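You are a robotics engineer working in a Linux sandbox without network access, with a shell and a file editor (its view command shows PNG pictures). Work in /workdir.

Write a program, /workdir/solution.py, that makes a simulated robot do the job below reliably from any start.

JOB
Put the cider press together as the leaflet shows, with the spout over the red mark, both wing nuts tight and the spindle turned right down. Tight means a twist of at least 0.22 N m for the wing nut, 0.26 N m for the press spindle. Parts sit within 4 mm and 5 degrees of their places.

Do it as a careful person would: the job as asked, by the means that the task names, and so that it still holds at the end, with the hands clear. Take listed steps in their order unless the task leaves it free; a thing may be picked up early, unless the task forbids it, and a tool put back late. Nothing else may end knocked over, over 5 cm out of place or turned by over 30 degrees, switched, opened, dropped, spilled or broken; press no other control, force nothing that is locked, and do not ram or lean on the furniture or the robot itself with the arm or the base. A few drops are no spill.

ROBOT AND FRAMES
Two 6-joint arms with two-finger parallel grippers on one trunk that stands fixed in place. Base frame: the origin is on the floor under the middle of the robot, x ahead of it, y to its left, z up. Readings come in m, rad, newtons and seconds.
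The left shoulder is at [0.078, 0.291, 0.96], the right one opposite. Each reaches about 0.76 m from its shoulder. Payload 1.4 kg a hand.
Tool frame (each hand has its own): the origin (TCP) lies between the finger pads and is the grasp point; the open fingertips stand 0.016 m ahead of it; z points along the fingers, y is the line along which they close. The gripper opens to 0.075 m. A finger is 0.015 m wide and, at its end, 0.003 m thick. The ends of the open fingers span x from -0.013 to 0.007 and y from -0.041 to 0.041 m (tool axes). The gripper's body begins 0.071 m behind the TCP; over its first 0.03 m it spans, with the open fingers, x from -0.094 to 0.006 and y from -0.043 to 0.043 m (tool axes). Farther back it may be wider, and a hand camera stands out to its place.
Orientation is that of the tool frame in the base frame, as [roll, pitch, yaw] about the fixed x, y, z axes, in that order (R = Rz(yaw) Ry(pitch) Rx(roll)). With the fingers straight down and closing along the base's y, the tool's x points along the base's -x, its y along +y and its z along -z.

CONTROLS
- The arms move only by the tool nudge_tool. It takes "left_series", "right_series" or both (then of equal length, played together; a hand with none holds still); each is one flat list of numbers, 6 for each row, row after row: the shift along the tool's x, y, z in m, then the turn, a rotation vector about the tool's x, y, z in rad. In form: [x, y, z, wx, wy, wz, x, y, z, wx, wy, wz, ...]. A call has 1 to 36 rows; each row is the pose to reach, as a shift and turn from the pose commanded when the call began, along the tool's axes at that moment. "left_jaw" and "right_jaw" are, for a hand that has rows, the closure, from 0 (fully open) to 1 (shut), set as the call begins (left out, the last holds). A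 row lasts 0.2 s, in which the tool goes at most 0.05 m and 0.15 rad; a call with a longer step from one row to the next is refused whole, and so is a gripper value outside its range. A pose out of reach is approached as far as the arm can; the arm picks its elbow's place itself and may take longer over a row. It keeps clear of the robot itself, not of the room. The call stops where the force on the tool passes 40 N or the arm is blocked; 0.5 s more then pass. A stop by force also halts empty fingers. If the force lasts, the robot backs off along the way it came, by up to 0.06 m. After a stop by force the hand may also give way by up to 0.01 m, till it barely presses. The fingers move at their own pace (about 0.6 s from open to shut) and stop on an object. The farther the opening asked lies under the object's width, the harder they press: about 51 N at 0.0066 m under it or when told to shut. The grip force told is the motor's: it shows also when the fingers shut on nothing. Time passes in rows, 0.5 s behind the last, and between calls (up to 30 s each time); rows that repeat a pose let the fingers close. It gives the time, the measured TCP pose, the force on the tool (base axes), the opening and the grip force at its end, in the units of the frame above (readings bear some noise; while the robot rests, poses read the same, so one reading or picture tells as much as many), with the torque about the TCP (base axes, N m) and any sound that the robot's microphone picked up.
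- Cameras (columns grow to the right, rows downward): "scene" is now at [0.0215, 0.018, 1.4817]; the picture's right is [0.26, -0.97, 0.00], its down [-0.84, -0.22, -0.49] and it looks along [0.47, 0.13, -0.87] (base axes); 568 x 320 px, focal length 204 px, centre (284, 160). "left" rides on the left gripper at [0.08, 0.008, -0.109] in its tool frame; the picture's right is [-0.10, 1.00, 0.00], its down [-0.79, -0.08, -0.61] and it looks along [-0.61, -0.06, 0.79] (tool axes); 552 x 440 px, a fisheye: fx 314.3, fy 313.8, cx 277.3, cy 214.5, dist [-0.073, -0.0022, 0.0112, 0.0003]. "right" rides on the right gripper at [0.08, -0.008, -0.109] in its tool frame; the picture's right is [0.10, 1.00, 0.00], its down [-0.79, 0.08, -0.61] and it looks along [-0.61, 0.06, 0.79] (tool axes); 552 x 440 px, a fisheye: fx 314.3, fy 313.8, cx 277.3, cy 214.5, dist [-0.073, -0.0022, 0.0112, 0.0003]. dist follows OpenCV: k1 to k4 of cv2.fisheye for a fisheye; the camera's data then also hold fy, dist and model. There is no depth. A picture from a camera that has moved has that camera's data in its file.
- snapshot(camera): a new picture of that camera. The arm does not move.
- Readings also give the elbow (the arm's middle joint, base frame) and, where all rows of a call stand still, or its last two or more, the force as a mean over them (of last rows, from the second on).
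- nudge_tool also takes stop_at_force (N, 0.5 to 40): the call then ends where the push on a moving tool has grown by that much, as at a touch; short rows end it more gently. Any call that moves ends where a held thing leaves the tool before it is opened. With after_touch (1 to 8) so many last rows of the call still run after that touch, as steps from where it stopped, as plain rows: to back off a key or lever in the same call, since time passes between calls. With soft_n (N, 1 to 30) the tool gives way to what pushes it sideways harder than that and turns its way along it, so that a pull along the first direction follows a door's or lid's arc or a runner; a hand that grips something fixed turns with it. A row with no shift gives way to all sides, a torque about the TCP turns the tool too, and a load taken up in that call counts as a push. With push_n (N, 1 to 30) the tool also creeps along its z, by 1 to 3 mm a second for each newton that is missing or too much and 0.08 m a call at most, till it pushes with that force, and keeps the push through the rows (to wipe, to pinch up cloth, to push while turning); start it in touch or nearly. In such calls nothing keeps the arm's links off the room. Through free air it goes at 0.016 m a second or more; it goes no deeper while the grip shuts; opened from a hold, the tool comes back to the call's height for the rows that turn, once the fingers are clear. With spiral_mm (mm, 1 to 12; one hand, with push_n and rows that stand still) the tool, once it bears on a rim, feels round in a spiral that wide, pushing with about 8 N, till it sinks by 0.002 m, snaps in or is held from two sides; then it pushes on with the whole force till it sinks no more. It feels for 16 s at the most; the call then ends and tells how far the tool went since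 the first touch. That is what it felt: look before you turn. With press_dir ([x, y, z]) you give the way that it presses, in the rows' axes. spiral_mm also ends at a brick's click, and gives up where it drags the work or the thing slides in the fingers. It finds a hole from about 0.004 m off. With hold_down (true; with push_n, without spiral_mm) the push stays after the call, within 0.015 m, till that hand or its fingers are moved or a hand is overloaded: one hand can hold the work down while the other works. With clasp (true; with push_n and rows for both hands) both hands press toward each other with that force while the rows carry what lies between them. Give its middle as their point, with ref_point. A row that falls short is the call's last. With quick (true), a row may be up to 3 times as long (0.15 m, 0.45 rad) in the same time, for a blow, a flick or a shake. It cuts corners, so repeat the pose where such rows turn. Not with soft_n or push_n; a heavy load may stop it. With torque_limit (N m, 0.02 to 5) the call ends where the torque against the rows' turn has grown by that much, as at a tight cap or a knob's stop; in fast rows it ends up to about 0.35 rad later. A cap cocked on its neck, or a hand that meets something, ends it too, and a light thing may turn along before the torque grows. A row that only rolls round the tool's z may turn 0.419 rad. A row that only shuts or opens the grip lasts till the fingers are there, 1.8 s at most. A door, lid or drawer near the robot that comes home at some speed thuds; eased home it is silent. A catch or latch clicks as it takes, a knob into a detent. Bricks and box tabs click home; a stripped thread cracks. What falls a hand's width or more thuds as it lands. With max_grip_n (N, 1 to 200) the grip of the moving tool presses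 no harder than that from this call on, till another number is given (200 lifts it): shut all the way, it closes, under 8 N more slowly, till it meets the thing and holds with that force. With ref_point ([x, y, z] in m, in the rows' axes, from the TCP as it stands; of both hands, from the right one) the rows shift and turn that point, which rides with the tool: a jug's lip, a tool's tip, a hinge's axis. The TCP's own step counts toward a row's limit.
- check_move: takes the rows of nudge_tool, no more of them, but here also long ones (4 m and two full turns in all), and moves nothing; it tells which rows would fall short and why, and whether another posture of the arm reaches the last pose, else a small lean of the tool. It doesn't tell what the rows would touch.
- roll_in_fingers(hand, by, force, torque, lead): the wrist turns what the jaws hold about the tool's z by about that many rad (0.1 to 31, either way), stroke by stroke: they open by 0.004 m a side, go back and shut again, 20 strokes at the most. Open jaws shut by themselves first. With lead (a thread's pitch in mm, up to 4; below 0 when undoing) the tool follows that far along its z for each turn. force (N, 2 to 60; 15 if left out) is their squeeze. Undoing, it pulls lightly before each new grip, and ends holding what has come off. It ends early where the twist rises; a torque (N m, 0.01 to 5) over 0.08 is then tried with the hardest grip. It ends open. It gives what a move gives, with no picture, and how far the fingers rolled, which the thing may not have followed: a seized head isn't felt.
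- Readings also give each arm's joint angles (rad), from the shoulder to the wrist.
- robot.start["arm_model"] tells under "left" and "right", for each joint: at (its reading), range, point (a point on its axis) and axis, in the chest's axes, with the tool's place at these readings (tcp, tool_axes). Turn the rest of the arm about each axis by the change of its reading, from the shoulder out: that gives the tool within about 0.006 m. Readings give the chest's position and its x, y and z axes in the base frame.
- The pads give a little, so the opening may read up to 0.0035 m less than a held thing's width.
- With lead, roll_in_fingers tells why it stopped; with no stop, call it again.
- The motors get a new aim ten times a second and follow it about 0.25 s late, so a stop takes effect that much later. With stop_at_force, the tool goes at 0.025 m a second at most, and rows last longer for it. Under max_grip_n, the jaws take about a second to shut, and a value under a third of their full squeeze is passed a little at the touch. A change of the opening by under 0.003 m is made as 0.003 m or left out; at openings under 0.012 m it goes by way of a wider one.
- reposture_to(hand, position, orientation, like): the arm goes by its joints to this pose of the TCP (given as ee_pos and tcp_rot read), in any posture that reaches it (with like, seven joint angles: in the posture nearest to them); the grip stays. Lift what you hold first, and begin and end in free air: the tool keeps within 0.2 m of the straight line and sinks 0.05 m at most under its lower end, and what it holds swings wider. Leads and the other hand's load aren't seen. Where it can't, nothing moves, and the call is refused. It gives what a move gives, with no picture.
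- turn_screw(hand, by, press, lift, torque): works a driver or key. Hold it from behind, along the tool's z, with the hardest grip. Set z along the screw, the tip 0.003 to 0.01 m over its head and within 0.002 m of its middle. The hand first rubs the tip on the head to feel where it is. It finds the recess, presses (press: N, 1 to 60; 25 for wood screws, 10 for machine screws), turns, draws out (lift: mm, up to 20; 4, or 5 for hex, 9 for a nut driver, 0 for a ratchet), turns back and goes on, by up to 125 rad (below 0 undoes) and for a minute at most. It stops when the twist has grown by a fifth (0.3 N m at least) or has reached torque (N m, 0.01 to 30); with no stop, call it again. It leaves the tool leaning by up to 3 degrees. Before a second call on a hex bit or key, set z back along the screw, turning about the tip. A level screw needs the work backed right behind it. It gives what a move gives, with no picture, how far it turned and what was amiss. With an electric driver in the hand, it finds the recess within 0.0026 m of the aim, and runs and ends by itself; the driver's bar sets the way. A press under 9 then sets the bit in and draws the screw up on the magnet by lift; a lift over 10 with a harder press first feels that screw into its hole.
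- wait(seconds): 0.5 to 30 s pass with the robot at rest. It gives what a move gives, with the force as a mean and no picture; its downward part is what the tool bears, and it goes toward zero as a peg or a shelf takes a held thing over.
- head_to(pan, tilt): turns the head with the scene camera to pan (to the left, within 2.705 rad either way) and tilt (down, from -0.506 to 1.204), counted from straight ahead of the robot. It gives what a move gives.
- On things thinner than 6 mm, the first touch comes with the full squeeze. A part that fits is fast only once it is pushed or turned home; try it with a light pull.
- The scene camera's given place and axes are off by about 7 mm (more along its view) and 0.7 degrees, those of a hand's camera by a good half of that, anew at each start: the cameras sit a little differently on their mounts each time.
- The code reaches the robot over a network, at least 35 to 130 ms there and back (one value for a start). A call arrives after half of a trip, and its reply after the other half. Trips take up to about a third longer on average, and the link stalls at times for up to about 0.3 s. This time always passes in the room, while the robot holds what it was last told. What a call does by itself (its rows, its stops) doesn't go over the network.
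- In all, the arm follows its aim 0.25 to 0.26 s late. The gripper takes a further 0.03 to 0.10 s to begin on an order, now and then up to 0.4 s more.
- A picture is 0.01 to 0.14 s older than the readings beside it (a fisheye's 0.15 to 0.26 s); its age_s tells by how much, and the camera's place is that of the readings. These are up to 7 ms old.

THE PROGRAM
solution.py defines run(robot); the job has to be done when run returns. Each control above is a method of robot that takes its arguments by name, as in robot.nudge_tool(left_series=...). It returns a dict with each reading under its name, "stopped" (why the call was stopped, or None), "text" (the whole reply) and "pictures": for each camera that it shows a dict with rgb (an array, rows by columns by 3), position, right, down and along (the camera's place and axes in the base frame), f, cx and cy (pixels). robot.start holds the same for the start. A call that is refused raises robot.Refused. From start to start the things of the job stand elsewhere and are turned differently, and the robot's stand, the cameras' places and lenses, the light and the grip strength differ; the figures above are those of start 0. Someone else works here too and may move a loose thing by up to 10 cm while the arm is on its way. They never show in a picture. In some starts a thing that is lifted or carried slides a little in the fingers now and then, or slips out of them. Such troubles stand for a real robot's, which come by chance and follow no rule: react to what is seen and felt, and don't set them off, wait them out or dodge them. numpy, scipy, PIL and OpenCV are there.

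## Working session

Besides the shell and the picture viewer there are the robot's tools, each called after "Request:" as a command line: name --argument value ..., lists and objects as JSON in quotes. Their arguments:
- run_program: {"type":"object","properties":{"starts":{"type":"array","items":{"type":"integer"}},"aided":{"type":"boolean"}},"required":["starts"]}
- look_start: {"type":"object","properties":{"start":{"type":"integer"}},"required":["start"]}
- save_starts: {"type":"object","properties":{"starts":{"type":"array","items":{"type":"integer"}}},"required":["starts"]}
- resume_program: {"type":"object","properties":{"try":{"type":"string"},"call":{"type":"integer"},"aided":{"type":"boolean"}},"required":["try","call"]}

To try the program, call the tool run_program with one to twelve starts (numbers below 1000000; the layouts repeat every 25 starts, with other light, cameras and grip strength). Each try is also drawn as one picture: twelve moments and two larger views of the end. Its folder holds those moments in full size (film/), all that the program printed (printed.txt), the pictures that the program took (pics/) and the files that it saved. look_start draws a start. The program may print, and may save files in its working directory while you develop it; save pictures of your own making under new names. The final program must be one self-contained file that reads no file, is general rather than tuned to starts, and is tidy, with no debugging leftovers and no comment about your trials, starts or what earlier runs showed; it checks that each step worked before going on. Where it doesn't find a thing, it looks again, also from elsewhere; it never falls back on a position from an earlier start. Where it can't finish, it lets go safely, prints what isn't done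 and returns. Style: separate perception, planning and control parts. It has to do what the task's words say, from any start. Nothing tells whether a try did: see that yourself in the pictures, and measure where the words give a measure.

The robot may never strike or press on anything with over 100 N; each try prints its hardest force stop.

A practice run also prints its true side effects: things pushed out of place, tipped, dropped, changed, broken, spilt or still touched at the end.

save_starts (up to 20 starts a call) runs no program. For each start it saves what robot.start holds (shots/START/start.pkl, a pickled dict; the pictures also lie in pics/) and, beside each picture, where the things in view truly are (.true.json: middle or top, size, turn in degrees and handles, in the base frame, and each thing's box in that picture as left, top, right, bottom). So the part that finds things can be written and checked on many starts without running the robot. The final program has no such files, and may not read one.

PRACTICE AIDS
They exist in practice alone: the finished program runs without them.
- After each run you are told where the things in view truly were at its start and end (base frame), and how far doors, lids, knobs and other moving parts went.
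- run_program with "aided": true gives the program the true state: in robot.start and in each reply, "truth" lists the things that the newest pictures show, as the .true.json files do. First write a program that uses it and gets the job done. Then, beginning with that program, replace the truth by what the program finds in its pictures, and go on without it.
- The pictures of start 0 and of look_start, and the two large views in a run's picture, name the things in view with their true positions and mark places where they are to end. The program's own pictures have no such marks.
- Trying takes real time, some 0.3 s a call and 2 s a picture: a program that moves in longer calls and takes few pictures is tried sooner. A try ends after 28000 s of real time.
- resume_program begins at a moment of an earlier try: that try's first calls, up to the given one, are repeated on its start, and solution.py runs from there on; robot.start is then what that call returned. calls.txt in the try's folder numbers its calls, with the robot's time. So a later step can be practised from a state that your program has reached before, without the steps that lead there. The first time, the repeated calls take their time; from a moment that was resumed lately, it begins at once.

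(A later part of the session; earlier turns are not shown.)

```bash
cd /workdir && cat src/50_job.py
```

```text
# ======================================================================== the job

NEAR_HANDS = np.array([(0.43, -0.03), (0.3, 0.48)])             # middle and half axes of the area searched first
WAY_IN = dict(board=(0.0095, 0.006), spindle=(0.006, 0.001))    # how far a part is tried in, and has to go in

# Before a part's turn: the earlier parts that are straightened, if they lie farther than this from their seats.
STRAIGHTENED = dict(board=dict(basket=0.003), block=dict(basket=0.003, board=0.003), beam=dict(block=0.0021),
                    spindle=dict(block=0.0028))


class Assembly:
    """The steps of the job, each checked by the cameras before the next begins."""

    SNUG, TIGHT = 0.17, 0.4         # the twists, in N m, at which quick and slow strokes end

    def __init__(self, robot):
        self.robot, self.world = robot, World()
        self.hands = {side: Hand(robot, self.world, side) for side in self.world.arms}
        self.finder, self.planner = Finder(self.world), Planner(self.world)
        self.busy, self.grasp = "left", None

    # ---- getting about and looking

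    def go(self, hand, T, opening=None):
        """Takes a free way to the pose. Fingers that are still beside a thing get clear before they open or close."""
        if opening is not None and self.planner.hemmed(hand.side, opening):
            self.rise(hand)
        q, margin = hand.arm.joints(T)
        if margin < 0:
            raise Trouble(f"a pose is out of the {hand.side} arm's reach")
        route = Route(self.planner, hand.side, q, hand.opening if opening is None else opening)
        path = route.find()
        hand.travel(path, min(2.5 * route.berth, 0.025 if route.load else 0.04), opening)

    def rise(self, hand):
        self.go(hand, hand.arm.overhead(*hand.tool[:2, 3], HIGH))

    def park(self, hand):
        T = hand.arm.overhead(0.22, 0.5 * hand.arm.sign, HIGH)
        if gap(hand.tool, T)[0] > 0.05:
            self.go(hand, T, OPEN)

    def use(self, side):
        """The hand of that side, with the other one out of its way."""
        for hand in self.hands.values():
            if hand.side != side:
                self.park(hand)
        self.busy = side
        return self.hands[side]

    def picture(self, hand):
        picture = hand.look()
        picture.leave_out(gripper_shape(hand.opening), self.world.mounts[hand.side], 0.0015)
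        return picture

    def look(self, hand, *expected, picture=None, least=World.AGREES):
        """Learns from a picture, and makes sure that the things are about where they are expected."""
        self.world.observe(hand.side, picture or self.picture(hand), expected)
        for body in expected:
            witnesses = [other for other in self.world.known() if other.fitted] if body.kind == "frame" else [body]
            if body.support is not None and max(other.support or 0 for other in witnesses) < least:
                raise Trouble(f"the {body.kind} isn't where it should be", body)

    def inspect(self, body):
        """Looks at a part of the press from above, and from another place than the hand is at."""
        hand = self.hands[self.busy]
        X, camera = apply(body.pose, body.shape.marks), hand.tool @ self.world.mounts[hand.side]
        T = self.planner.viewpoint(hand.side, hand.field, X, np.ones(len(X)), [camera[:3, 3]], 0.88)[2]
        if T is not None:
            self.go(hand, T, OPEN)
            self.world.jostle(0.001)
            self.look(hand, body)

    # ---- finding the things

    def get_ready(self):
        """Takes both hands out of the head camera's view, and finds the tall things with it."""
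        for hand in self.hands.values():
            x, y, z = hand.tool[:3, 3]
            raised = hand.arm.joints(hand.arm.overhead(x, y, max(z, 1.04)))[0]
            hand.travel(np.linspace(hand.joints, raised, 20), opening=OPEN)
        for hand in self.hands.values():
            first = hand.look()
            self.park(hand)
            hand.learn_mount([first, hand.look()])
        for pan, tilt in ((0.15, 1.0), (0.0, 0.9), (0.35, 1.15), (-0.15, 1.1)):
            self.robot.head_to(pan=pan, tilt=tilt)
            self.robot.wait(seconds=0.5)
            self.finder.search("scene", Picture(self.robot.snapshot(camera="scene")["pictures"]["scene"]))
            if self.world["frame"].pose is not None and self.world["leaflet"].pose is not None:
                return
        raise Trouble("the frame and the leaflet aren't both to be seen")

    def survey(self, around, reach, first=()):
        """Looks from one place after another, first with the hands named, until each thing is found from two places."""
        spots = grid(WORKPLACE, 0.03, TABLE + 0.015).reshape(-1, 3)
        hope, taken = 0.01 + np.exp(-norm((spots[:, :2] - around[:2]) / reach) ** 4), []
        for count in range(24):
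            unsure = [body for body in self.world.bodies if not body.sure]
            if count >= len(first) and not unsure:
                return
            sides = first[count:count + 1] or list(self.hands)
            for body in unsure if count == len(first) + 5 else ():
                body.lies = all_lies_of(body.kind) if body.kind in ORDER else body.lies
            new_hand = count < len(first) and first[count] not in first[:count]
            aims = {body: (not body.sure) + 0.05 * (count < len(first)) + 10 * (new_hand and body.kind == "frame")
                    for body in self.world.known()[:-1]}
            X = np.vstack([spots] + [apply(body.pose, body.shape.marks) for body in aims])
            missing = sum(body.pose is None for body in unsure)
            weights = np.r_[missing * hope / hope.sum(), np.repeat(list(aims.values()), 6) / 6]
            lowest = 1.0 if first[count:] else 0.88
            _, side, T = max(self.planner.viewpoint(
                side, self.hands[side].field, X, weights * (1 + 0.4 * (side == self.busy)), taken, lowest)
                for side in sides)
            if T is None:
                break
            hand = self.use(side)
            self.go(hand, T, OPEN)
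            picture = self.picture(hand)
            self.finder.search(side, picture)
            taken.append(picture.pose[:3, 3])
            hope *= 1 - 0.9 * self.planner.sight(hand.field, picture.pose[None], spots, hidden=True)[0]
        raise Trouble("not found: " + ", ".join(body.kind for body in self.world.bodies if not body.sure), tries=4)

    # ---- taking and placing

    def reach_for(self, hand, body, grasp, approach, least_ease):
        """Takes the open hand to the body; approach(share) is its pose with that share of the way in still to go."""
        self.go(hand, approach(1), grasp.opening)
        self.world.shake(body, 0.001, 0.02)
        self.look(hand, body)
        stations = approach(np.array([0, 0.5]))[None]
        if self.planner.rate(hand.side, stations, grasp.opening, [body], least_ease)[0] == np.inf:
            raise Trouble(f"the {body.kind} calls for another grasp")
        self.grasp = grasp
        hand.glide(approach(0.5))
        hand.glide(approach(0), 0.008, 0.002)
        self.look(hand, body, least=0.25)
        if gap(hand.tool, approach(0))[0] > 0.0015:
            hand.glide(approach(0), tolerance=0.0015)

    def pinch(self, hand, body, grasp, play=0.0035):
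        if body.fitted and body.kind in THREADS:
            hand.grip(0)
        else:
            hand.ease_shut()
        if abs(hand.opening - grasp.width + 0.001) > play:
            raise Trouble(f"the fingers didn't get the {body.kind}", body)

    def release(self, hand, rise=None):
        """Opens the fingers as far as they were before the pinch. They rise that far, or else leave by a free way."""
        grasp, self.grasp = self.grasp, None
        hand.grip(grasp.opening)
        hand.back_off(rise * EZ if rise else self.planner.way_out(hand.side))

    def grab(self, hand, body, grasp):
        self.reach_for(hand, body, grasp, lambda share: body.pose @ grasp.pose @ shift(z=-BACK * share), 0.3)
        self.pinch(hand, body, grasp)
        self.world.take(body, hand.side, grasp)

    def pick(self, hand, body, grasp):
        rise = seats(self.world, body)[1] + HOVER if body.fitted else LIFT
        self.grab(hand, body, grasp)
        hand.glide(shift(z=rise) @ hand.tool, 0.008)
        self.look(hand, body)

    def catch(self, hand, body, grasp):
        """Comes down on the body from straight above, and pinches it in a loose grasp."""
        planned = body.pose @ grasp.pose

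        def approach(share):
            return shift(z=LIFT * share) @ pose(planned[:3, :3], (body.pose @ grasp.pose)[:3, 3])

        self.reach_for(hand, body, grasp, approach, 0.0)
        self.pinch(hand, body, grasp, 0.0035 + 0.15 * grasp.width)

    def haul(self, body, haul):
        """Takes the body a short way over the table, as it lies."""
        hand = self.use(haul.side)
        self.catch(hand, body, haul.grasp)
        before, axes = hand.tool, body.level_axes
        legs = [between(A, B, np.arange(1, 5) / 4) for A, B in itertools.pairwise(haul.way @ before)]
        hand.follow(np.vstack(legs), 0.01)
        move = level_move(axes, hand.tool @ inv(before) @ axes)
        hand.relax()
        self.release(hand, LIFT)
        self.world.lay(body, move @ body.pose, resting(0.002, 0.05))
        self.look(hand, body)

    def bring(self, hand, body, goal, tolerance):
        hand.glide(goal @ inv(body.pose), 0.005, tolerance, body.pose[:3, 3])

    def line_up(self, hand, body, goal, height, aside=np.zeros(3)):
        """Holds the body that far above its goal, until a picture shows that it is lined up."""
        for _ in range(5):
            self.bring(hand, body, pose(p=aside + height * EZ) @ goal(), 0.001)
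            self.look(hand, body)
            if norm((self.world.place_of(body) - goal())[:2, 3] - aside[:2]) < 0.0009:
                break

    def enters(self, hand, body, goal, entry, aside):
        """Lowers the body a little into its way in, a board also past the other one, and tells whether it went."""
        depth, least = WAY_IN.get(body.kind, (0.006, 0.0025))
        mouth = pose(p=aside + entry * EZ) @ goal()
        hand.slide(shift(z=-depth) @ mouth @ inv(body.pose), 0.003)
        self.world.slide(body, 0.0005, 0.02)
        self.look(hand, body)
        return (apply(mouth, body.shape.bulk) - apply(self.world.place_of(body), body.shape.bulk))[:, 2].min() > least

    def centred(self, hand, body, goal, tolerance):
        """Shifts a nut that bears on its rod toward the axis, and tells whether a picture shows it that near."""
        for tries_left in (2, 1, 0):
            self.world.slide(body, 0.0003, 0.01)
            self.look(hand, body)
            miss = (self.world.place_of(body) - goal())[:3, 3] * [1, 1, 0]
            if norm(miss) < 0.0014 or norm(miss) > 0.006 or not tries_left:
                return norm(miss) < tolerance
            hand.send([pose(p=-0.8 * miss) @ hand.aim] * 2)

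    def start_screw(self, hand, body, goal):
        """Presses the screw on its thread, gives it a first turn and lets go, unless it is a nut off its rod."""
        hand.slide(shift(z=-0.003) @ goal() @ inv(body.pose), 0.005)
        if body.kind == "nut" and not self.centred(hand, body, goal, 0.002):
            return False
        axis = plumb(self.world.place_of(body))
        run = self.planner.runs(hand.side, body, held_as(body, self.grasp), axis, np.pi)[0][0]
        turned = self.twist(hand, body, run, 0.025, self.SNUG, 0.0025)[0] if run > STEP else 0.0
        if body.kind == "nut" and not self.centred(hand, body, goal, 0.003):
            return False
        started = goal() @ screwed(body.kind, turned)
        self.world.put(body, started, resting(0.0006, 0.1, 0.0015, 0.005), self.world["frame"])
        body.fitted = True
        self.release(hand)
        self.world.jostle(0.0007)
        return True

    def set_down(self, hand, body, goal):
        """Lowers the body the rest of the way into its seat, and lets go."""
        if body.kind in ("pan", "basket", "board"):
            self.line_up(hand, body, goal, 0.002)
        hand.slide(shift(z=-0.0015) @ goal() @ inv(body.pose), 0.005)
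        self.let_go(hand, body, goal(), self.world["frame"])
        return True

    def seat(self, hand, body):
        """Brings the held body into the press. Tells whether the hand gets it there as it holds it."""
        frame, finish = self.world["frame"], self.start_screw if body.kind in THREADS else self.set_down
        for attempt in range(4):
            poses, entry = seats(self.world, body)
            index = self.planner.best_place(body, self.grasp, poses, entry + HOVER)
            if index is None:
                break

            def goal():
                return seats(self.world, body)[0][index]

            self.go(hand, shift(z=entry + HOVER) @ goal() @ inv(body.pose))
            self.world.slide(body, 0.0005, 0.015)
            self.look(hand, body, frame)
            aside = 0.0008 * bool(attempt) * apply(turn(EZ, 2.1 * attempt), EX)
            self.line_up(hand, body, goal, entry + 0.003, aside)
            if (entry < 0.004 or self.enters(hand, body, goal, entry, aside)) and finish(hand, body, goal):
                return True
            hand.glide(shift(z=HOVER) @ hand.tool, 0.005)
            self.world.jostle(0.001)
            self.look(hand, body, frame)
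        return False

    def set_aside(self, hand, body, spot=None):
        """Lays the held body on the table, at the given spot if the hand gets it there."""
        spot = self.planner.resting_place(body, self.grasp, spot)
        self.go(hand, shift(z=LIFT) @ spot @ inv(body.pose))
        self.look(hand, body)
        hand.glide(shift(z=0.004) @ spot @ inv(body.pose), 0.008)
        hand.slide(shift(z=-0.0015) @ spot @ inv(body.pose), 0.005)
        self.let_go(hand, body, spot)

    def let_go(self, hand, body, rest, base=None):
        """Lets go of the body, and looks whether it has come to rest as it should or lies askew."""
        world, left = self.world, self.world.place_of(body)
        world.put(body, left)
        hand.relax()
        self.release(hand)
        world.jostle(0.0007 if base else 0.0)
        picture = self.picture(hand)
        world.lay(body, shift(*(left - rest)[:2, 3]) @ rest, resting(0.0015, 0.03, 0.0005, 0.005), base)
        world.doubt(hand.side, picture, body, [0.003, 0.003, 0.003, 0.1, 0.1, 0.05])
        for other in world.parts() if base else ():
            if other.fitted and other.kind in STACK:
                world.doubt(hand.side, picture, other, resting(0.002, 0.002 / other.shape.radius))
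        body.fitted = base is not None
        self.look(hand, *([base] if base else []), body, picture=picture)

    def shift_home(self, hand, body, move):
        """Slides a part of the stack, with what lies on it, into its seat."""
        world, frame, above = self.world, self.world["frame"], STACK[STACK.index(body.kind) + 1:]
        riders = {other: inv(body.pose) @ other.pose for other in world.parts() if other.fitted and other.kind in above}
        home = inv(frame.pose) @ move.goal
        self.grab(hand, body, move.grasp)
        try:
            for _ in range(5):
                self.bring(hand, body, shift(z=0.0005) @ frame.pose @ home, 0.001)
                for other, T in riders.items():
                    world.put(other, world.place_of(body) @ T, resting(0.002, 0.04, 0.001, 0.01), frame)
                self.look(hand)
                if norm((world.place_of(body) - frame.pose @ home)[:2, 3]) < 0.0009:
                    break
        finally:
            self.let_go(hand, body, frame.pose @ home, frame)

    def strays(self, body, distance, angle=0.058, creep=CREEP / 2):
        """Whether the body lies farther than that from its seat, or too high, tilted or turned."""
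        miss = to_twist(inv(nearest_seat(self.world, body, creep)) @ body.pose)
        return norm(miss[:2]) > distance or miss[2] > max(distance, 0.002) or max(norm(miss[3:5]), abs(miss[5])) > angle

    def seen_astray(self, body, *limits):
        """Whether a part in the press strays, also at a look from above."""
        if body.fitted and self.strays(body, *limits):
            self.inspect(body)
        return body.fitted and self.strays(body, *limits)

    def sits(self, body):
        """Whether the body was seen in its seat."""
        return (body.support or 0) >= World.AGREES and not self.strays(body, 0.0022)

    def carry(self, body):
        """One move of the body: into the press if it can be had so, or else to a spot from which it can."""
        righted = body.fallen
        move = self.planner.righting(body) if righted else self.planner.transfer(body)
        if move is None:
            haul = None if body.fitted else self.planner.haul(body, (1.0, 0.6, 0.25))
            if haul is None:
                raise Trouble(f"no hand gets at the {body.kind}", body)
            return self.haul(body, haul)
        hand = self.use(move.side)
        self.pick(hand, body, move.grasp)
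        if not (move.final and self.seat(hand, body)):
            self.set_aside(hand, body, None if move.final else move.goal)
        body.sure = not righted

    # ---- screws

    def twist(self, hand, body, angle, speed, limit, push=0.0):
        """Turns the pinched screw clockwise. Returns by how much, and whether the twist reached the limit."""
        axis, before = plumb(self.world.place_of(body)), hand.tool
        share = np.linspace(0, 1, 25)[1:]
        way = shift(z=-push * np.minimum(8 * share, 1)) @ axis @ screwed(body.kind, share * angle) @ inv(axis) @ before
        within_reach = np.cumprod(hand.arm.joints(way)[1] > 0.003).sum()
        stopped = hand.follow(way[:max(within_reach, 1)], speed, torque_limit=limit)
        return angle / 2 + wrap(-yaw_of(hand.tool @ inv(before)) - angle / 2), "torque grew" in (stopped or "")

    def see_screw(self, hand, body):
        """Looks at a screw on its thread. If it isn't seen as expected, all its heights and turns are tried."""
        picture, frame = self.picture(hand), self.world["frame"]
        self.look(hand, frame, picture=picture)
        if body.support is not None and body.support < World.AGREES + 0.1:
            likely, home = nearest_seat(self.world, body), TABLE + THREADS[body.kind].home
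            poses = [upright(*likely[:2, 3], z, yaw_of(likely) + angle)
                     for z in np.arange(likely[2, 3], home - 0.002, -0.003) for angle in np.arange(10) * np.pi / 10]
            self.world.choose(hand.side, picture, body, poses, resting(0.0006, 0.1, 0.0012, 0.005), frame)
            self.look(hand, body, picture=picture)

    def stroke(self, body, most, speed, limit, push):
        """Pinches the screw, turns it as far as the arm or the limit lets, and lets go."""
        side, grasp, run = self.planner.stroke(body, most, self.busy)
        hand = self.use(side)
        self.go(hand, shift(z=CLEAR) @ plumb(body.pose) @ grasp.pose, grasp.opening)
        self.see_screw(hand, body)
        self.grasp = grasp
        hand.glide(plumb(body.pose) @ grasp.pose, 0.008, 0.0012)
        self.pinch(hand, body, grasp)
        turned, firm = self.twist(hand, body, run - 0.03, speed, limit, push)
        held = abs(hand.opening - grasp.width + 0.001) < 0.0035
        self.release(hand, CLEAR)
        after = plumb(body.pose) @ screwed(body.kind, turned)
        after[:2, 3] = nearest_seat(self.world, body)[:2, 3]
        self.world.put(body, after, resting(0.0004, 0.06 if held else 0.3, 0.0008, 0.004), self.world["frame"])
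        self.world.jostle(0.00005)
        return turned, firm and held

    def screw_down(self, body):
        """Turns the screw till it is home and holds against the full twist. Tells whether it does."""
        thread, total, snug = THREADS[body.kind], 0.0, False
        most = 2 * np.pi * (3 + (body.pose[2, 3] - TABLE - thread.home) / thread.pitch)
        for _ in range(80):
            if snug:
                turned, firm = self.stroke(body, 0.9, 0.008, self.TIGHT, 0.0)
            else:
                turned, firm = self.stroke(body, 3.4, 0.035, self.SNUG, 0.0025 if total < 7 else 0.0005)
            total += turned
            if snug and firm and body.pose[2, 3] - TABLE < thread.home + 0.003:
                return True
            snug = firm
            if total > most and not firm:
                return False
        raise Trouble(f"the {body.kind} doesn't get tight")

    # ---- the whole

    def free_hands(self):
        """Puts down what a hand holds, or else draws the hand away from what it was at."""
        hand = self.hands[self.busy]
        if self.world.load(hand.side):
            self.set_aside(hand, self.world.load(hand.side))
        elif self.grasp:
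            self.release(hand)

    def recover(self, troubled=False):
        """Frees the hands, finds what is lost, and after a trouble makes sure that the press stands where it stood."""
        self.free_hands()
        lost = [body for body in self.world.known() if not body.sure]
        if lost:
            self.rise(self.hands[self.busy])
            around = lost[0].pose[:3, 3]
            for body in lost:
                self.finder.forget(body)
            self.survey(around, 0.13)
        elif not all(body.sure for body in self.world.bodies):
            self.survey(*NEAR_HANDS)
        elif troubled:
            self.inspect(self.world["frame"])

    def keep_at(self, task, body, patience):
        """Takes the task up again after each trouble. A part in the press counts as lost at the third miss."""
        self.planner.shunned, missed, tries, troubled = [], [], 0, False
        while tries < patience:
            try:
                self.recover(troubled)
                troubled = False
                if task(body):
                    return
                tries += 1
            except Trouble as trouble:
                print(f"Trying again: {trouble}.")
                tries, troubled = tries + trouble.tries, True
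                self.planner.shunned.append(self.hands[self.busy].tool)
                missed += [lost for lost in trouble.lost if lost.fitted]
                for lost in trouble.lost:
                    lost.sure = lost.fitted and lost.kind != "frame" and missed.count(lost) < 3
        raise Trouble(f"the {body.kind} didn't get into its place")

    def fit(self, body):
        """Tells whether the part is in its seat, a screw after turning it tight. If not, carries it one move on."""
        if body.fitted and (self.screw_down(body) if body.kind in THREADS else self.sits(body)):
            return True
        self.carry(body)
        return False

    def fetch(self, body):
        """Hauls a later part nearer, if a hand gets at it now."""
        haul = self.planner.haul(body, (1.0, 0.6))
        if haul:
            self.haul(body, haul)
        return True

    def straighten(self, limit, body):
        """Shifts a part of the stack back into its seat, if it has been moved."""
        move = self.seen_astray(body, limit) and self.planner.handle(body)
        if move:
            self.shift_home(self.use(move.side), body, move)
            self.inspect(body)
        return not (move and self.strays(body, limit))

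    def withdraw(self):
        for step in [self.free_hands] + [functools.partial(self.park, hand) for hand in self.hands.values()]:
            try:
                step()
            except Trouble as trouble:
                print(f"While withdrawing: {trouble}.")

    def prepare(self, body, barred):
        """Before a part's turn, fetches later ones that would be barred, and straightens those that it will rest on."""
        chores = [(self.fetch, other) for other in barred]
        for kind, limit in STRAIGHTENED.get(body.kind, {}).items():
            chores += [(functools.partial(self.straighten, limit), other) for other in self.world.all(kind)]
        for chore, other in chores:
            with contextlib.suppress(Trouble):
                self.keep_at(chore, other, 5)

    def build(self):
        steps = self.world.parts()
        try:
            self.get_ready()
            with contextlib.suppress(Trouble):
                self.survey(*NEAR_HANDS, ["right"] * 3 + ["left"] * 3)
            self.recover()
            self.world.table()
            barred = steps[1:]
            while steps:
                barred = [body for body in barred if body is not steps[0] and self.planner.barred(body)]
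                self.prepare(steps[0], barred)
                self.keep_at(self.fit, steps[0], 16)
                steps.pop(0)
            stack = [body for body in self.world.parts() if body.kind in STACK]
            astray = [body.kind for body in stack if self.seen_astray(body, 0.004, 5 * DEG, 0)]
            print(f"Not done: out of its seat by now: {', '.join(astray)}." if astray else
                  "The press is put together, and both nuts and the spindle are tight.")
        except Trouble as trouble:
            print(f"Giving up: {trouble}. Not done: {', '.join(body.kind for body in steps) or 'the last check'}.")
        self.withdraw()


def run(robot):
    Assembly(robot).build()
```

```bash
cd /workdir && cat src/20_perception.py
```

```text
# ======================================================================== perception

WORKPLACE = np.array([(0.14, -0.45), (0.9, 0.66)])      # the corners of the area in which things are looked for
CELL = 0.002


def grid(area, step, z):
    x, y = np.mgrid[area[0, 0]:area[1, 0]:step, area[0, 1]:area[1, 1]:step]
    return np.stack([x, y, np.full_like(x, z)], -1)


class Picture:
    """A camera's picture, with the strength of its edges in each direction."""

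    def __init__(self, data):
        self.rgb = np.ascontiguousarray(data["rgb"])
        self.focal = np.array([data["f"], data.get("fy", data["f"])], float)
        self.centre = np.array([data["cx"], data["cy"]], float)
        self.dist = np.asarray(data["dist"], float) if data.get("model") == "fisheye" else None
        axes = np.array([data["right"], data["down"], data["along"]], float).T
        self.given = pose(Rotation.from_matrix(axes).as_matrix(), data["position"])
        image = cv2.GaussianBlur(self.rgb.astype(np.float32), (0, 0), 0.6)
        level = cv2.GaussianBlur(image.mean(2), (0, 0), 6) + 25
        gx, gy = (cv2.Scharr(image, cv2.CV_32F, *d) / (32 * level[..., None]) for d in ((1, 0), (0, 1)))
        self.sharp = np.dstack([(gx * gx).mean(2), (gx * gy).mean(2), (gy * gy).mean(2)])
        self.soft = 2 * cv2.GaussianBlur(self.sharp, (0, 0), 1.5)
        self.pose, self.maps = self.given, {}
        self.usable = np.zeros(level.shape, bool)
        self.usable[3:-3, 3:-3] = True
        if self.dist is not None:
            v, u = np.indices(level.shape)
            self.usable &= np.hypot(u - self.centre[0], v - self.centre[1]) < 0.93 * self.focal[0]

    def project(self, X):
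        """Pixels of points given in the camera's axes."""
        if self.dist is None:
            return X[..., :2] / np.maximum(X[..., 2:], 1e-3) * self.focal + self.centre
        r = np.hypot(X[..., 0], X[..., 1]) + 1e-9
        angle = np.minimum(np.arctan2(r, X[..., 2]), 1.6)
        a2, k = angle * angle, self.dist
        scale = angle * (1 + a2 * (k[0] + a2 * (k[1] + a2 * (k[2] + a2 * k[3])))) / r
        return X[..., :2] * scale[..., None] * self.focal + self.centre

    def rays(self, pixels):
        xy = (np.asarray(pixels, float) - self.centre) / self.focal
        if self.dist is not None:
            xy = cv2.fisheye.undistortPoints(xy.reshape(-1, 1, 2), np.eye(3), self.dist).reshape(xy.shape)
        return unit(np.concatenate([xy, np.ones_like(xy[..., :1])], -1))

    def leave_out(self, shape, eye_pose, grow):
        """Bars the pixels that a shape covers; eye_pose is the camera's pose in the shape's axes."""
        height, width = self.usable.shape
        v, u = np.mgrid[0:height:2, 0:width:2] + 0.5
        far = apply(eye_pose, self.rays(np.stack([u, v], -1).reshape(-1, 2)))
        covered = shape.hides(eye_pose[:3, 3], far, grow).reshape(u.shape)
        self.usable &= ~covered.repeat(2, 0).repeat(2, 1)[:height, :width]

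    def shows(self, pixels):
        u, v = np.rint(pixels[..., 0]).astype(int), np.rint(pixels[..., 1]).astype(int)
        return self.usable[np.clip(v, 0, self.usable.shape[0] - 1), np.clip(u, 0, self.usable.shape[1] - 1)]

    def strength(self, pixels, normal, soft=False):
        """Contrast across the given directions, less that along them."""
        J = cv2.remap(self.soft if soft else self.sharp, pixels.astype(np.float32), None, cv2.INTER_LINEAR)
        nx, ny = normal[..., 0].astype(np.float32), normal[..., 1].astype(np.float32)
        across = np.maximum(J[..., 0] * nx * nx + 2 * J[..., 1] * nx * ny + J[..., 2] * ny * ny, 0)
        return np.maximum(np.sqrt(across) - 0.7 * np.sqrt(np.maximum(J[..., 0] + J[..., 2] - across, 0)), 0)

    def normals(self, X, tangent):
        pixels = self.project(X)
        along = unit(self.project(X + 1e-4 * tangent) - pixels)
        return pixels, np.stack([-along[..., 1], along[..., 0]], -1)

    def locate(self, X):
        """Pixels of points given in the base frame."""
        return self.project(apply(inv(self.pose), X))

    def tints(self, pixels):
        """The logarithms of red over blue and of red over green."""
        rgb = cv2.remap(self.rgb, pixels.reshape(1, -1, 2).astype(np.float32), None, cv2.INTER_LINEAR) + 4.0
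        return np.log(rgb[0, :, :1] / rgb[0, :, :0:-1]).reshape(pixels.shape)

    def painted(self, kind, poses):
        """For each pose, the share of a part's least matching colour that the picture bears out."""
        table = self.locate(grid(WORKPLACE, 0.02, TABLE))
        grey = np.percentile(self.tints(table[self.shows(table)]), 35, 0) if self.shows(table).sum() > 20 else 0
        shares = []
        for colour, points in PAINT[kind]:
            pixels = self.locate(apply(poses, points))
            warm, red = np.moveaxis(self.tints(pixels) - grey, -1, 0)
            fits = dict(red=red > 0.4, wood=(warm > 0.22) & (red < 0.5), grey=warm < 0.3)[colour]
            shares.append(np.where(self.shows(pixels), fits, 0.4).mean(1))
        return np.min(shares, 0)

    def covers(self, area):
        """The corners of that part of an area which the picture shows from near enough; None if there is none."""
        X = grid(area, 0.01, TABLE)
        X = X[self.shows(self.locate(X)) & (norm(X - self.pose[:3, 3]) < (0.65 if self.dist is not None else 2))]
        return np.array([X[:, :2].min(0), X[:, :2].max(0)]) if len(X) > 10 else None

    def edge_maps(self, area, height, cell):
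        """How clearly, from 0 to 255, a level edge shows at that height: a map for each of eight directions."""
        key = area.tobytes(), height, cell
        if key not in self.maps:
            pixels = self.locate(grid(area, CELL, height)).astype(np.float32)
            dx, dy = np.gradient(pixels, axis=(0, 1))
            shown, self.maps[key] = self.shows(pixels), []
            for angle in np.arange(8, dtype=np.float32) * np.pi / 8:
                along = np.cos(angle) * dx + np.sin(angle) * dy
                length = cv2.magnitude(*cv2.split(along))[..., None] + 1e-9
                strength = self.strength(pixels, along[..., ::-1] * np.float32([-1, 1]) / length)
                clear = np.where(shown, 255 * strength ** 2 / (strength ** 2 + 0.025 ** 2), 50).astype(np.uint8)
                clear = cv2.blur(cv2.dilate(clear, np.ones((cell // 2 * 2 + 1,) * 2)), (2 * cell - 1,) * 2)
                self.maps[key].append(clear[::cell, ::cell].astype(np.uint16))
        return self.maps[key]


class Outline:
    """The edges of a shape that a picture should show when the shape has about the pose M in the camera's axes."""

    def __init__(self, picture, shape, M, others=()):
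        self.picture, self.shape = picture, shape
        eye = inv(M)[:3, 3]
        X, tangent = shape.edges(eye)
        seen = picture.shows(picture.project(apply(M, X)))
        X, tangent = X[seen], tangent[seen]
        seen = ~shape.hides(eye, X)
        for other, N in others:
            a, b = apply(M, shape.middle), apply(N, other.middle)
            if norm(unit(a) - unit(b)) < 1.2 * (shape.radius / norm(a) + other.radius / norm(b)):
                seen &= ~other.hides(inv(N)[:3, 3], apply(inv(N) @ M, X), -0.0002)
        self.X, self.tangent = X[seen], tangent[seen]
        near = np.flatnonzero(norm(self.X - shape.telltale) < 0.015) if shape.telltale else []
        self.telltale = near if len(near) > 24 else None        # the samples on the telltale, if that is in view

    def __len__(self):
        return len(self.X)

    def match(self, M, reach):
        """For each sample: its pixel and normal, the offset of the likeliest edge within reach, and its weight."""
        pixels, normal = self.picture.normals(apply(M, self.X), self.tangent @ M[:3, :3].T)
        steps = np.arange(-reach - 0.5, reach + 0.51, 0.5)
        profile = self.picture.strength(pixels[:, None] + steps[:, None] * normal[:, None], normal[:, None])
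        inner = profile[:, 1:-1]
        clear = ((inner > profile[:, :-2]) & (inner >= profile[:, 2:])) * inner ** 2 / (inner ** 2 + 0.02 ** 2)
        k = (clear * inner ** 0.25 * np.exp(-0.5 * (steps[1:-1] / (0.6 * reach)) ** 2)).argmax(1)
        i = np.arange(len(k))
        a, b, c = profile[i, k], profile[i, k + 1], profile[i, k + 2]
        offset = steps[k + 1] + 0.25 * (a - c) / np.minimum(a - 2 * b + c, -1e-9)
        return pixels, normal, np.where(clear[i, k] > 0, offset, 0), clear[i, k]

    def support(self, M):
        """The share of the outline that lies on edges of the picture; none if the telltale is missing."""
        if len(self) < 8 or (self.telltale is not None and self.match(M, 3)[3][self.telltale].mean() < 0.4):
            return 0.0
        _, _, offset, weight = self.match(M, 1.5)
        return float((weight * np.exp(-0.5 * (offset / 0.7) ** 2)).mean())

    def normal_equations(self, M, reach):
        """Information matrix and vector for a twist of the shape in its own axes."""
        pixels, normal, offset, weight = self.match(M, reach)
        nudged = self.picture.project(apply(M, self.X[None] + 1e-5 * np.eye(3)[:, None]))
        slope = ((nudged - pixels) * normal).sum(-1).T / 1e-5
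        J = np.hstack([slope, np.cross(self.X, slope)])
        weight = weight / (1 + (offset / (0.4 * reach)) ** 2) ** 2 / 1.2 ** 2
        H, g = J.T @ (J * weight[:, None]), J.T @ (weight * offset)
        view = apply(M, self.shape.middle) @ M[:3, :3]
        bias = np.diag([(0.0006 * norm(view)) ** 2] * 3 + [(0.0008 * norm(view) / self.shape.radius) ** 2] * 3)
        bias[:3, :3] += np.outer(view, view) * (0.0008 * norm(view) / self.shape.radius) ** 2
        about = adjoint(pose(p=self.shape.middle))
        damping = np.linalg.inv(np.eye(6) + H @ about @ bias @ about.T)
        return damping @ H, damping @ g

    def refine(self, M, covariance, reaches=(4, 3, 2, 1.5)):
        """The pose near M that fits the picture best, moving only as the covariance allows."""
        root, moved = matrix_root(covariance), np.zeros(6)
        for reach in reaches if len(self) >= 8 else ():
            H, g = self.normal_equations(M @ from_twist(root @ moved), reach)
            moved += np.linalg.solve(np.eye(6) + root.T @ H @ root, root.T @ g - moved)
        return M @ from_twist(root @ moved)


def search_twists(picture, X, tangent, M, covariance, keep=4, draws=3000):
    """Tries random twists of edge samples that have the pose M; returns the few that meet the most edges."""
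    thin = max(1, len(X) // 120)
    X, tangent = X[::thin], tangent[::thin]
    _, normal = picture.normals(apply(M, X), tangent @ M[:3, :3].T)
    rng, root = np.random.default_rng(0), matrix_root(covariance)

    def score(draws, soft):
        pixels = picture.project(apply(M @ from_twist(draws @ root.T), X))
        strength = picture.strength(pixels, normal[None], soft) * picture.shows(pixels)
        return (strength / (strength + 0.03)).mean(1) - 0.003 * (draws ** 2).sum(1)

    tried = 1.2 * rng.standard_normal((draws, 6)) * np.minimum(np.arange(draws) / 100, 1)[:, None]
    best = tried[np.argsort(-score(tried, True))[:3 * keep]]
    for scale, soft in ((0.25, True), (0.1, False)):
        near = best[:, None] + scale * rng.standard_normal((80, 6)) * (np.arange(80) > 0)[:, None]
        scores = score(near.reshape(-1, 6), soft).reshape(len(best), -1)
        best = near[np.arange(len(best)), scores.argmax(1)][np.argsort(-scores.max(1))]
    return best[:keep] @ root.T


def sweep(picture, shape, lie, area, count=150):
    """Lays the upper edges of a shape over every place and yaw in an area. Returns the best poses and their scores."""
    cell, above = int(shape.radius / CELL / 35) + 1, apply(inv(lie), 10 * EZ)
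    X, tangent = shape.edges(above)
    X, tangent, seen = apply(lie, X), tangent @ lie[:3, :3].T, ~shape.hides(above, X)
    X, tangent = (v[seen & (np.abs(tangent[:, 2]) < 0.5)] for v in (X, tangent))
    few = np.unique((X / max(shape.radius / 10, CELL)).round(), axis=0, return_index=True)[1][:250]
    X, heading, step, margin = X[few], np.arctan2(tangent[few, 1], tangent[few, 0]), cell * CELL, 36
    area = area + margin * step * np.array([[-1], [1]])
    maps = [picture.edge_maps(area, TABLE + 2 * CELL * round(z / (2 * CELL)), cell) for z in X[:, 2]]
    rows, columns = np.array(maps[0][0].shape) - 2 * margin
    best, yaws = np.zeros((2, rows, columns), np.uint16)
    for yaw in range(0, 360, 5):
        cells = (apply(turn(EZ, yaw * DEG), X)[:, :2] / step).round().astype(int) + margin
        total = np.zeros_like(best)
        for (i, j), level, direction in zip(cells, maps, ((heading / DEG + yaw) / 22.5).round().astype(int) % 8):
            total += level[direction][i:i + rows, j:j + columns]
        yaws[total > best], best = yaw, np.maximum(total, best)
    peaks = np.argwhere(best >= cv2.dilate(best, np.ones((7, 7))))
    peaks = tuple(peaks[np.argsort(-1.0 * best[tuple(peaks.T)])[:count]].T)
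    x, y = area[0][:, None] + (np.array(peaks) + margin) * step
    return upright(x, y, TABLE, yaws[peaks] * DEG) @ lie, best[peaks] / 255 / len(X)


def pixel_spread(picture, X, M, covariance):
    """How far, in pixels, the points may lie from where they are expected."""
    X = X[::max(1, len(X) // 20)]
    moved = picture.project(apply(M @ from_twist(matrix_root(covariance).T), X)) - picture.project(apply(M, X))
    return float(np.sqrt((moved ** 2).sum((0, 2)).mean()))


def find_mount(side, nominal, pictures):
    """Where the hand's camera truly sits on the gripper, from pictures of the open fingers."""
    M = inv(nominal)
    shape = finger_outline(side, nominal[:3, 3])
    outlines = [Outline(picture, shape, M) for picture in pictures]
    view = nominal[:3, 2]
    loose = np.diag([0.003 ** 2] * 3 + [0.0] * 3)
    loose[:3, :3] += 0.005 ** 2 * np.outer(view, view)
    fits = []
    for outline in outlines:
        for twist in search_twists(outline.picture, outline.X, outline.tangent, M, loose, keep=3):
            fits.append(outline.refine(M @ from_twist(twist), loose))
    M = max(fits, key=lambda fit: sum(outline.support(fit) for outline in outlines))
    for reach in (2, 1.5, 1.5):
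        H, g = map(sum, zip(*(outline.normal_equations(M, reach) for outline in outlines)))
        M = M @ pose(p=np.linalg.solve(H[:3, :3] + np.eye(3), g[:3]))
    return inv(M)


class Body:
    """A thing on the table or in a hand. While a hand holds it, its pose is given in that tool's axes."""

    def __init__(self, kind, block):
        self.kind, self.shape, self.block = kind, SHAPES[kind], block
        self.pose, self.hand, self.width = None, None, None     # the width is the one between the fingers
        self.support = None         # how well the last picture bore the pose out; None if it didn't show the thing
        self.fitted = kind == "frame"   # whether it is part of the press by now
        self.sure, self.misses = False, 0   # whether it has been found from two places, and how often that failed
        self.lies = usual_lies_of(kind)     # the lies in which it is looked for
< truncated lines 266-363 >
...gether."""
        slope = np.zeros((len(self.covariance), 6))
        for other in self.known():
            if other is body or (other.fitted and body.fitted):
                slope[other.block] = adjoint(inv(other.pose) @ body.level_axes)
        self.covariance += slope @ np.diag(resting(lateral, yaw, 0, 0) ** 2) @ slope.T

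    def jostle(self, lateral):
        """Allows for a shift of the press, and for one that large of each part that lies loose in it."""
        self.shake(self["frame"], 0.0007, 0.007)
        for body in self.known():
            if body.fitted and body.kind in STACK:
                yaw = 0.5 * lateral / body.shape.radius + 0.005 * (body.kind == "block")
                self.loosen(body, resting(lateral, yaw, 0, 0))

    def arm_moved(self, side, q, opening):
        """Takes new readings. Joints that have turned may have taken up their slack the other way."""
        if side in self.joints:
            kept = np.exp(-np.abs(q - self.joints[side]) / 0.02)
            slack = np.arange(len(self.covariance))[self.blocks[side]][Kinematics.SLACK]
            self.arms[side].faults[Kinematics.SLACK] *= kept
            self.covariance[slack] *= kept[:, None]
            self.covariance[:, slack] *= kept
            self.covariance[slack, slack] += (1 - kept ** 2) * Kinematics.FAULT_SPREAD[Kinematics.SLACK] ** 2
        self.joints[side], self.openings[side] = q, opening

    def camera(self, name, picture):
        """The camera's pose, and how its twist depends on the filter's state."""
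        slope = np.zeros((6, len(self.covariance)))
        if name == "scene":
            slope[:, self.blocks[name]] = np.eye(6)
            return picture.given @ self.head_fault, slope
        arm = self.arms[name]
        trials = arm.faults + 1e-6 * np.eye(len(arm.faults) + 1, len(arm.faults), -1)
        poses = arm.true_chain(self.joints[name], trials)[-1] @ self.mounts[name]
        slope[:, self.blocks[name]] = to_twist(inv(poses[0]) @ poses[1:]).T / 1e-6
        return poses[0], slope

    def expected(self, name, picture):
        """For each known body: its pose in the camera's axes, and how its twist depends on the filter's state."""
        C, camera_slope = self.camera(name, picture)
        result = {}
        for body in self.known():
            M = inv(self.mounts[name]) @ body.pose if body.hand == name else inv(C) @ self.place_of(body)
            slope = -adjoint(inv(M)) @ camera_slope * (body.hand != name)
            slope[:, body.block] += np.eye(6)
            result[body] = M, slope
        return result

    def _correct(self, step):
        for side, arm in self.arms.items():
            arm.faults = arm.faults + step[self.blocks[side]]
        self.head_fault = self.head_fault @ from_twist(step[self.blocks["scene"]])
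        for body in self.known():
            body.pose = body.pose @ from_twist(step[body.block])

    @staticmethod
    def _outline(picture, body, M, expected):
        others = [(other.shape, N) for other, (N, _) in expected.items() if other is not body]
        return Outline(picture, body.shape, M, others)

    def _best_fit(self, picture, body, expected):
        """The body's best pose in the picture within what the filter allows, with its outline and support."""
        M, slope = expected[body]
        covariance = slope @ self.covariance @ slope.T
        outline = self._outline(picture, body, M, expected)
        if len(outline) < 20:
            return M, outline, None
        spread = pixel_spread(picture, outline.X, M, covariance)
        twists = [np.zeros(6)]
        if spread > 1.2:
            draws = int(np.clip(150 * spread ** 2, 500, 12000))
            twists += list(search_twists(picture, outline.X, outline.tangent, M, covariance, draws=draws))
        fits = [outline.refine(M @ from_twist(twist), covariance, (3, 2, 1.5)) for twist in twists]
        M = max(fits, key=outline.support)
        if spread > 3:
            outline = self._outline(picture, body, M, expected)
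        M = outline.refine(M, covariance, (2, 1.5, 1.5))
        return M, outline, outline.support(M)

    def try_fit(self, name, picture, body):
        """The outline and the support of the body's best pose in the picture; nothing is learnt from it."""
        _, outline, support = self._best_fit(picture, body, self.expected(name, picture))
        return outline, support or 0.0

    def calibrated(self, name, picture):
        """Whether it is known well enough where the camera looks."""
        slope = self.camera(name, picture)[1][3:]
        return np.trace(slope @ self.covariance @ slope.T) < 0.025 ** 2

    def snapshot(self):
        return (self.covariance.copy(), self.head_fault, [arm.faults for arm in self.arms.values()],
                [(body.pose, body.support) for body in self.bodies])

    def return_to(self, snapshot):
        self.covariance, self.head_fault, faults, states = snapshot
        for arm, arm_faults in zip(self.arms.values(), faults):
            arm.faults = arm_faults
        for body, state in zip(self.bodies, states):
            body.pose, body.support = state

    def doubt(self, name, picture, body, spread=None):
        """Allows for a larger shift of the body, or for one of this spread, if the picture fits clearly better so."""
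        expected, kept = self.expected(name, picture), self.covariance.copy()
        near = self._best_fit(picture, body, expected)[2]
        if spread is not None:
            self.loosen(body, spread)
        elif body.hand:
            self.slide(body, 0.004, 0.12)
        else:
            self.shake(body, 0.005, 0.002 / body.shape.radius + 0.02)
        wide = self._best_fit(picture, body, expected)[2]
        lead = dict(pad=0.15, spindle=0.15, nut=0.1).get(body.kind, 0.02) if body.hand else 0.07
        if near is None or wide is None or wide < max(near + lead, self.AGREES):
            self.covariance = kept

    def choose(self, name, picture, body, poses, spread, base=None):
        """Starts the body anew from the pose that the picture bears out best; in doubt, from the first."""
        supports = []
        for T in poses:
            self.put(body, T, spread, base)
            supports.append(self.try_fit(name, picture, body)[1] + 0.04 * (not supports))
        self.put(body, poses[np.argmax(supports)], spread, base)

    def learn(self, name, picture, doubted=(), only=None):
        """Fits the known things to a picture one by one, best known and largest first, and learns from each fit."""
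        for body in doubted:
            self.doubt(name, picture, body)
        expected = self.expected(name, picture)

        def rank(body):
            M = expected[body][0]
            own = np.sqrt(np.trace(self.covariance[body.block, body.block][:3, :3]))
            return (own + 0.003) * norm(apply(M, body.shape.middle)) / body.shape.radius + (body.kind == "leaflet")

        for body in only or sorted(expected, key=rank):
            body.support = None
            M, slope = expected[body]
            small = body.shape.radius < 0.03 * norm(apply(M, body.shape.middle))
            if small or body.hand not in (None, name) or (body.kind == "platform" and name != "scene"):
                continue
            fit, outline, body.support = self._best_fit(picture, body, expected)
            if body.support is None or body.support < self.AGREES:
                continue
            H, g = outline.normal_equations(fit, 1.5)
            spread = self.covariance @ slope.T
            gain = spread @ np.linalg.inv(np.eye(6) + H @ slope @ spread)
            self._correct(gain @ (g + H @ to_twist(inv(M) @ fit)))
            self.covariance -= gain @ H @ spread.T
            self.covariance = (self.covariance + self.covariance.T) / 2
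            expected = self.expected(name, picture)
        picture.pose = self.camera(name, picture)[0]

    def observe(self, name, picture, doubted=()):
        """Learns from a picture. If it fits badly, it is tried again with less taken for known."""
        before = self.snapshot()
        self.learn(name, picture, doubted)
        seen = {body: body.support for body in self.known() if body.support is not None}
        if name in self.arms and seen and (min(seen.values()) < self.AGREES or sum(seen.values()) < 0.55 * len(seen)):
            first = self.snapshot()
            self.return_to(before)
            self.covariance[self.blocks[name], self.blocks[name]] += np.diag((0.3 * Kinematics.FAULT_SPREAD) ** 2)
            for body in seen:
                self.loosen(body, resting(0.002, 0.0015 / body.shape.radius, 0, 0) * (not body.hand))
            self.learn(name, picture, doubted)
            if sum((body.support or 0) - support - 0.03 for body, support in seen.items()) < 0.3:
                self.return_to(first)
                picture.pose = self.camera(name, picture)[0]
        self._watch(self["frame"])

    @staticmethod
    def _watch(body):
        """A body that three pictures running fail to show in its place has to be found anew."""
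        if body.sure and body.support is not None:
            body.misses = (body.misses + 1) * (body.support < 0.3)
            body.sure = body.misses < 3


class Finder:
    """Finds the things whose places aren't known."""

    def __init__(self, world):
        self.world = world
        self.press = {}         # while the frame is being looked for: the last poses of it and of the parts in it

    def forget(self, body):
        if body.kind == "frame" and body.pose is not None:
            self.press = {other: other.pose for other in self.world.known() if other.fitted}
            for other in self.press:
                other.pose = None
        body.pose, body.sure, body.misses, body.fitted = None, False, 0, body.kind == "frame"

    def guess(self, body, T):
        """Starts the body from a rough pose. A frame brings its parts along, and then keeps facing the same way."""
        riders = [other for other in self.press if other is not body] if body.kind == "frame" else []
        if riders and gap(self.press[body], T)[1] > np.pi / 2:
            T = T @ turn(EZ, np.pi)
        lateral, yaw = 0.002 + 0.015 * body.shape.radius, min(0.15, 0.008 / body.shape.radius)
        aloft, in_rest = propped(body.kind, T), body.kind == "spindle" and not tipped(T)
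        self.world.lay(body, T, resting(lateral, yaw, 0.004 if aloft or in_rest else 0.0003, 0.08 if aloft else 0.002))
        for other in riders:
            self.world.put(other, T @ inv(self.press[body]) @ self.press[other], resting(0.002, 0.05), body)

    def view(self, picture, body, poses):
        """For each pose: whether the picture would show the body well, how much of it overlaps the known things there,
        and whether it would touch one."""
        X, eye = apply(poses, body.shape.bulk).reshape(-1, 3), picture.pose[:3, 3]
        (hidden, overlap), distance = np.zeros((2, len(X)), bool), np.full(len(X), np.inf)
        for other in self.world.known():
            if other is not body and not (other.fitted and body.fitted):
                local, e = (apply(inv(self.world.place_of(other)), v) for v in (X, eye))
                hidden |= other.shape.hides(e, local)
                slack = 0.02 * ((body.kind, other.kind) == ("spindle", "rest"))     # the spindle may stand in the rest
                distance = np.minimum(distance, other.shape.distance(local) + slack)
                overlap |= other.shape.hides(e, 2 * local - e, 0.004) & (other.kind != "rest")
        shown, hidden, inside, overlap, touching = (v.reshape(len(poses), len(body.shape.bulk)).mean(1) for v in (
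            picture.shows(picture.locate(X)), hidden, distance < -0.002, overlap, distance < 0.006))
        size = picture.focal[0] * body.shape.radius / norm(poses[:, :3, 3] - eye)
        return (shown > 0.8) & (hidden < 0.4) & (inside < 0.1) & (size > 13.5), overlap, touching > 0

    def detect(self, name, picture, body, area):
        """Starts the body from the pose in which the picture shows it clearly, if there is one in the area."""
        poses, scores = map(np.concatenate, zip(*(sweep(picture, body.shape, lie, area) for lie in body.lies)))
        turns = dict(frame=2, pan=4).get(body.kind, 1)
        headings = turn(EZ, np.arange(turns) * 2 * np.pi / turns)
        poses = (poses[np.argsort(-scores)[:1500], None] @ headings).reshape(-1, 4, 4)
        poses = poses[picture.painted(body.kind, poses) > 0.45]
        good, overlap, touching = self.view(picture, body, poses)
        aloft = propped(body.kind, poses)
        doubt = np.where(aloft, 0.06, 0.25 * overlap * (body.shape.radius < 0.06))
        order = sorted(np.flatnonzero(good & (touching | ~aloft)), key=lambda i: overlap[i] > 0.5 and not aloft[i])
        best, most = None, 0
        for i in order[:8 + len(body.lies) // 2]:
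            self.guess(body, poses[i])
            outline, support = self.world.try_fit(name, picture, body)
            merit = (support - doubt[i]) * (outline.telltale is not None or not body.shape.telltale)
            if merit > CLEARLY[body.kind] and (merit - 0.3) * np.sqrt(len(outline)) > most:
                best, most = poses[i], (merit - 0.3) * np.sqrt(len(outline))
        self.forget(body)
        if best is not None:
            self.guess(body, best)
            self.world.learn(name, picture, only=[body])
        return best is not None

    def confirm(self, name, picture, body):
        """Finds the body afresh. If it is where it was seen before, it is sure; if it stays unseen, it is given up."""
        world, middle = self.world, apply(body.pose, body.shape.middle)
        before, kept, misses = body.pose, world.snapshot(), body.misses + picture.shows(picture.locate(middle))
        area = picture.covers(middle[:2] + np.array([[-0.03], [0.03]]))
        if area is not None and self.view(picture, body, before[None])[0][0]:
            self.forget(body)
            found = self.detect(name, picture, body, area)
            if found and body.shape.apart(inv(before) @ body.pose) > 0.01:
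                return
            world.return_to(kept)
            body.sure, misses = found, 0 if found else misses + 2
        body.misses = misses
        if misses > 4 and not body.sure:
            self.forget(body)

    def search(self, name, picture):
        """Learns from the known things in a picture, checks the unsure ones, and looks for the missing ones."""
        world = self.world
        world.observe(name, picture)
        area = picture.covers(WORKPLACE)
        for body in world.bodies if area is not None and world.calibrated(name, picture) else ():
            if body.pose is not None and not body.sure and name != "scene":
                self.confirm(name, picture, body)
            if body.pose is None and not body.sure:
                body.sure = self.detect(name, picture, body, area) and body.kind == "leaflet"
```

```bash
cd /workdir && cat runs/037_start232/printed.txt | head -30; tail -120 runs/037_start232/calls.txt | cut -c1-170; ls runs/037_start232/pics | tail -30
```

```text
Trying again: the beam isn't where it should be.
Trying again: the beam isn't where it should be.
Trying again: the beam isn't where it should be.
Trying again: the beam isn't where it should be.
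Trying again: the beam isn't where it should be.
Trying again: the beam isn't where it should be.
Trying again: the beam isn't where it should be.
Trying again: the beam isn't where it should be.
Trying again: the beam isn't where it should be.
Trying again: the beam isn't where it should be.
Trying again: the beam isn't where it should be.
Trying again: the beam isn't where it should be.
Trying again: the beam isn't where it should be.
Trying again: the beam isn't where it should be.
Trying again: the beam isn't where it should be.
Trying again: the beam isn't where it should be.
Giving up: the beam didn't get into its place. Not done: beam, nut, nut, spindle.
While withdrawing: the beam isn't where it should be.
162 274.6 s snapshot
163 275.9 s nudge_tool
164 276.0 s snapshot
165 278.2 s nudge_tool
166 278.3 s snapshot
167 280.0 s nudge_tool
168 281.0 s nudge_tool
169 281.0 s snapshot
170 282.7 s nudge_tool
171 283.7 s nudge_tool
172 284.6 s nudge_tool
173 284.6 s snapshot
174 286.1 s nudge_tool
175 287.1 s nudge_tool
176 287.1 s snapshot
177 288.7 s nudge_tool
178 288.8 s snapshot
179 290.3 s nudge_tool
180 291.2 s nudge_tool
181 292.6 s nudge_tool
182 294.3 s nudge_tool
183 294.4 s snapshot
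184 301.5 s nudge_tool
185 301.6 s snapshot
186 303.4 s nudge_tool
187 304.9 s nudge_tool
188 305.0 s snapshot
189 306.5 s nudge_tool
190 308.9 s nudge_tool
191 310.2 s nudge_tool
192 311.9 s nudge_tool
193 312.0 s snapshot
194 317.2 s nudge_tool
195 317.2 s snapshot
196 319.5 s nudge_tool
197 320.4 s nudge_tool
198 320.5 s snapshot
199 322.3 s nudge_tool
200 323.3 s nudge_tool
201 324.6 s nudge_tool
202 326.4 s nudge_tool
203 326.4 s snapshot
204 336.0 s nudge_tool
205 336.1 s snapshot
206 337.9 s nudge_tool
207 339.4 s nudge_tool
208 339.4 s snapshot
209 341.7 s nudge_tool
210 342.9 s nudge_tool
211 344.7 s nudge_tool
212 344.7 s snapshot
213 349.4 s nudge_tool
214 349.5 s snapshot
215 351.7 s nudge_tool
216 352.6 s nudge_tool
217 352.7 s snapshot
218 354.8 s nudge_tool
219 354.8 s snapshot
220 356.9 s nudge_tool
221 356.9 s snapshot
222 358.6 s nudge_tool
223 358.7 s snapshot
224 360.8 s nudge_tool
225 361.8 s nudge_tool
226 362.7 s nudge_tool
227 362.7 s snapshot
228 364.6 s nudge_tool
229 364.7 s snapshot
230 366.2 s nudge_tool
231 367.1 s nudge_tool
232 368.5 s nudge_tool
233 370.2 s nudge_tool
234 370.3 s snapshot
235 375.5 s nudge_tool
236 375.6 s snapshot
237 378.3 s nudge_tool
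238 379.8 s nudge_tool
239 379.9 s snapshot
240 381.9 s nudge_tool
241 382.8 s nudge_tool
242 383.8 s nudge_tool
243 386.0 s nudge_tool
244 387.2 s nudge_tool
245 389.0 s nudge_tool
246 389.0 s snapshot
247 392.8 s nudge_tool
248 392.9 s snapshot
249 395.9 s nudge_tool
250 396.0 s snapshot
251 400.0 s nudge_tool
252 400.0 s snapshot
253 408.9 s nudge_tool
254 409.0 s snapshot
255 417.2 s nudge_tool
256 417.3 s snapshot
257 426.0 s nudge_tool
258 426.0 s snapshot
259 430.4 s nudge_tool
260 430.5 s snapshot
261 433.8 s nudge_tool
262 433.8 s snapshot
263 444.1 s nudge_tool
264 444.1 s snapshot
265 454.5 s nudge_tool
266 454.5 s snapshot
267 464.3 s nudge_tool
268 466.0 s nudge_tool
269 466.1 s snapshot
270 481.4 s nudge_tool
271 481.5 s snapshot
272 484.8 s nudge_tool
273 484.9 s snapshot
274 494.9 s nudge_tool
275 495.0 s snapshot
276 498.4 s nudge_tool
277 498.5 s snapshot
278 509.8 s nudge_tool
279 511.4 s nudge_tool
280 511.4 s snapshot
281 516.3 s nudge_tool
284_left.json
284_left.png
287_left.json
287_left.png
289_left.json
289_left.png
291_left.json
291_left.png
294_left.json
294_left.png
296_left.json
296_left.png
298_left.json
298_left.png
300_left.json
300_left.png
303_left.json
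303_left.png
306_left.json
306_left.png
309_left.json
309_left.png
311_left.json
311_left.png
313_left.json
313_left.png
315_left.json
315_left.png
319_left.json
319_left.png
```

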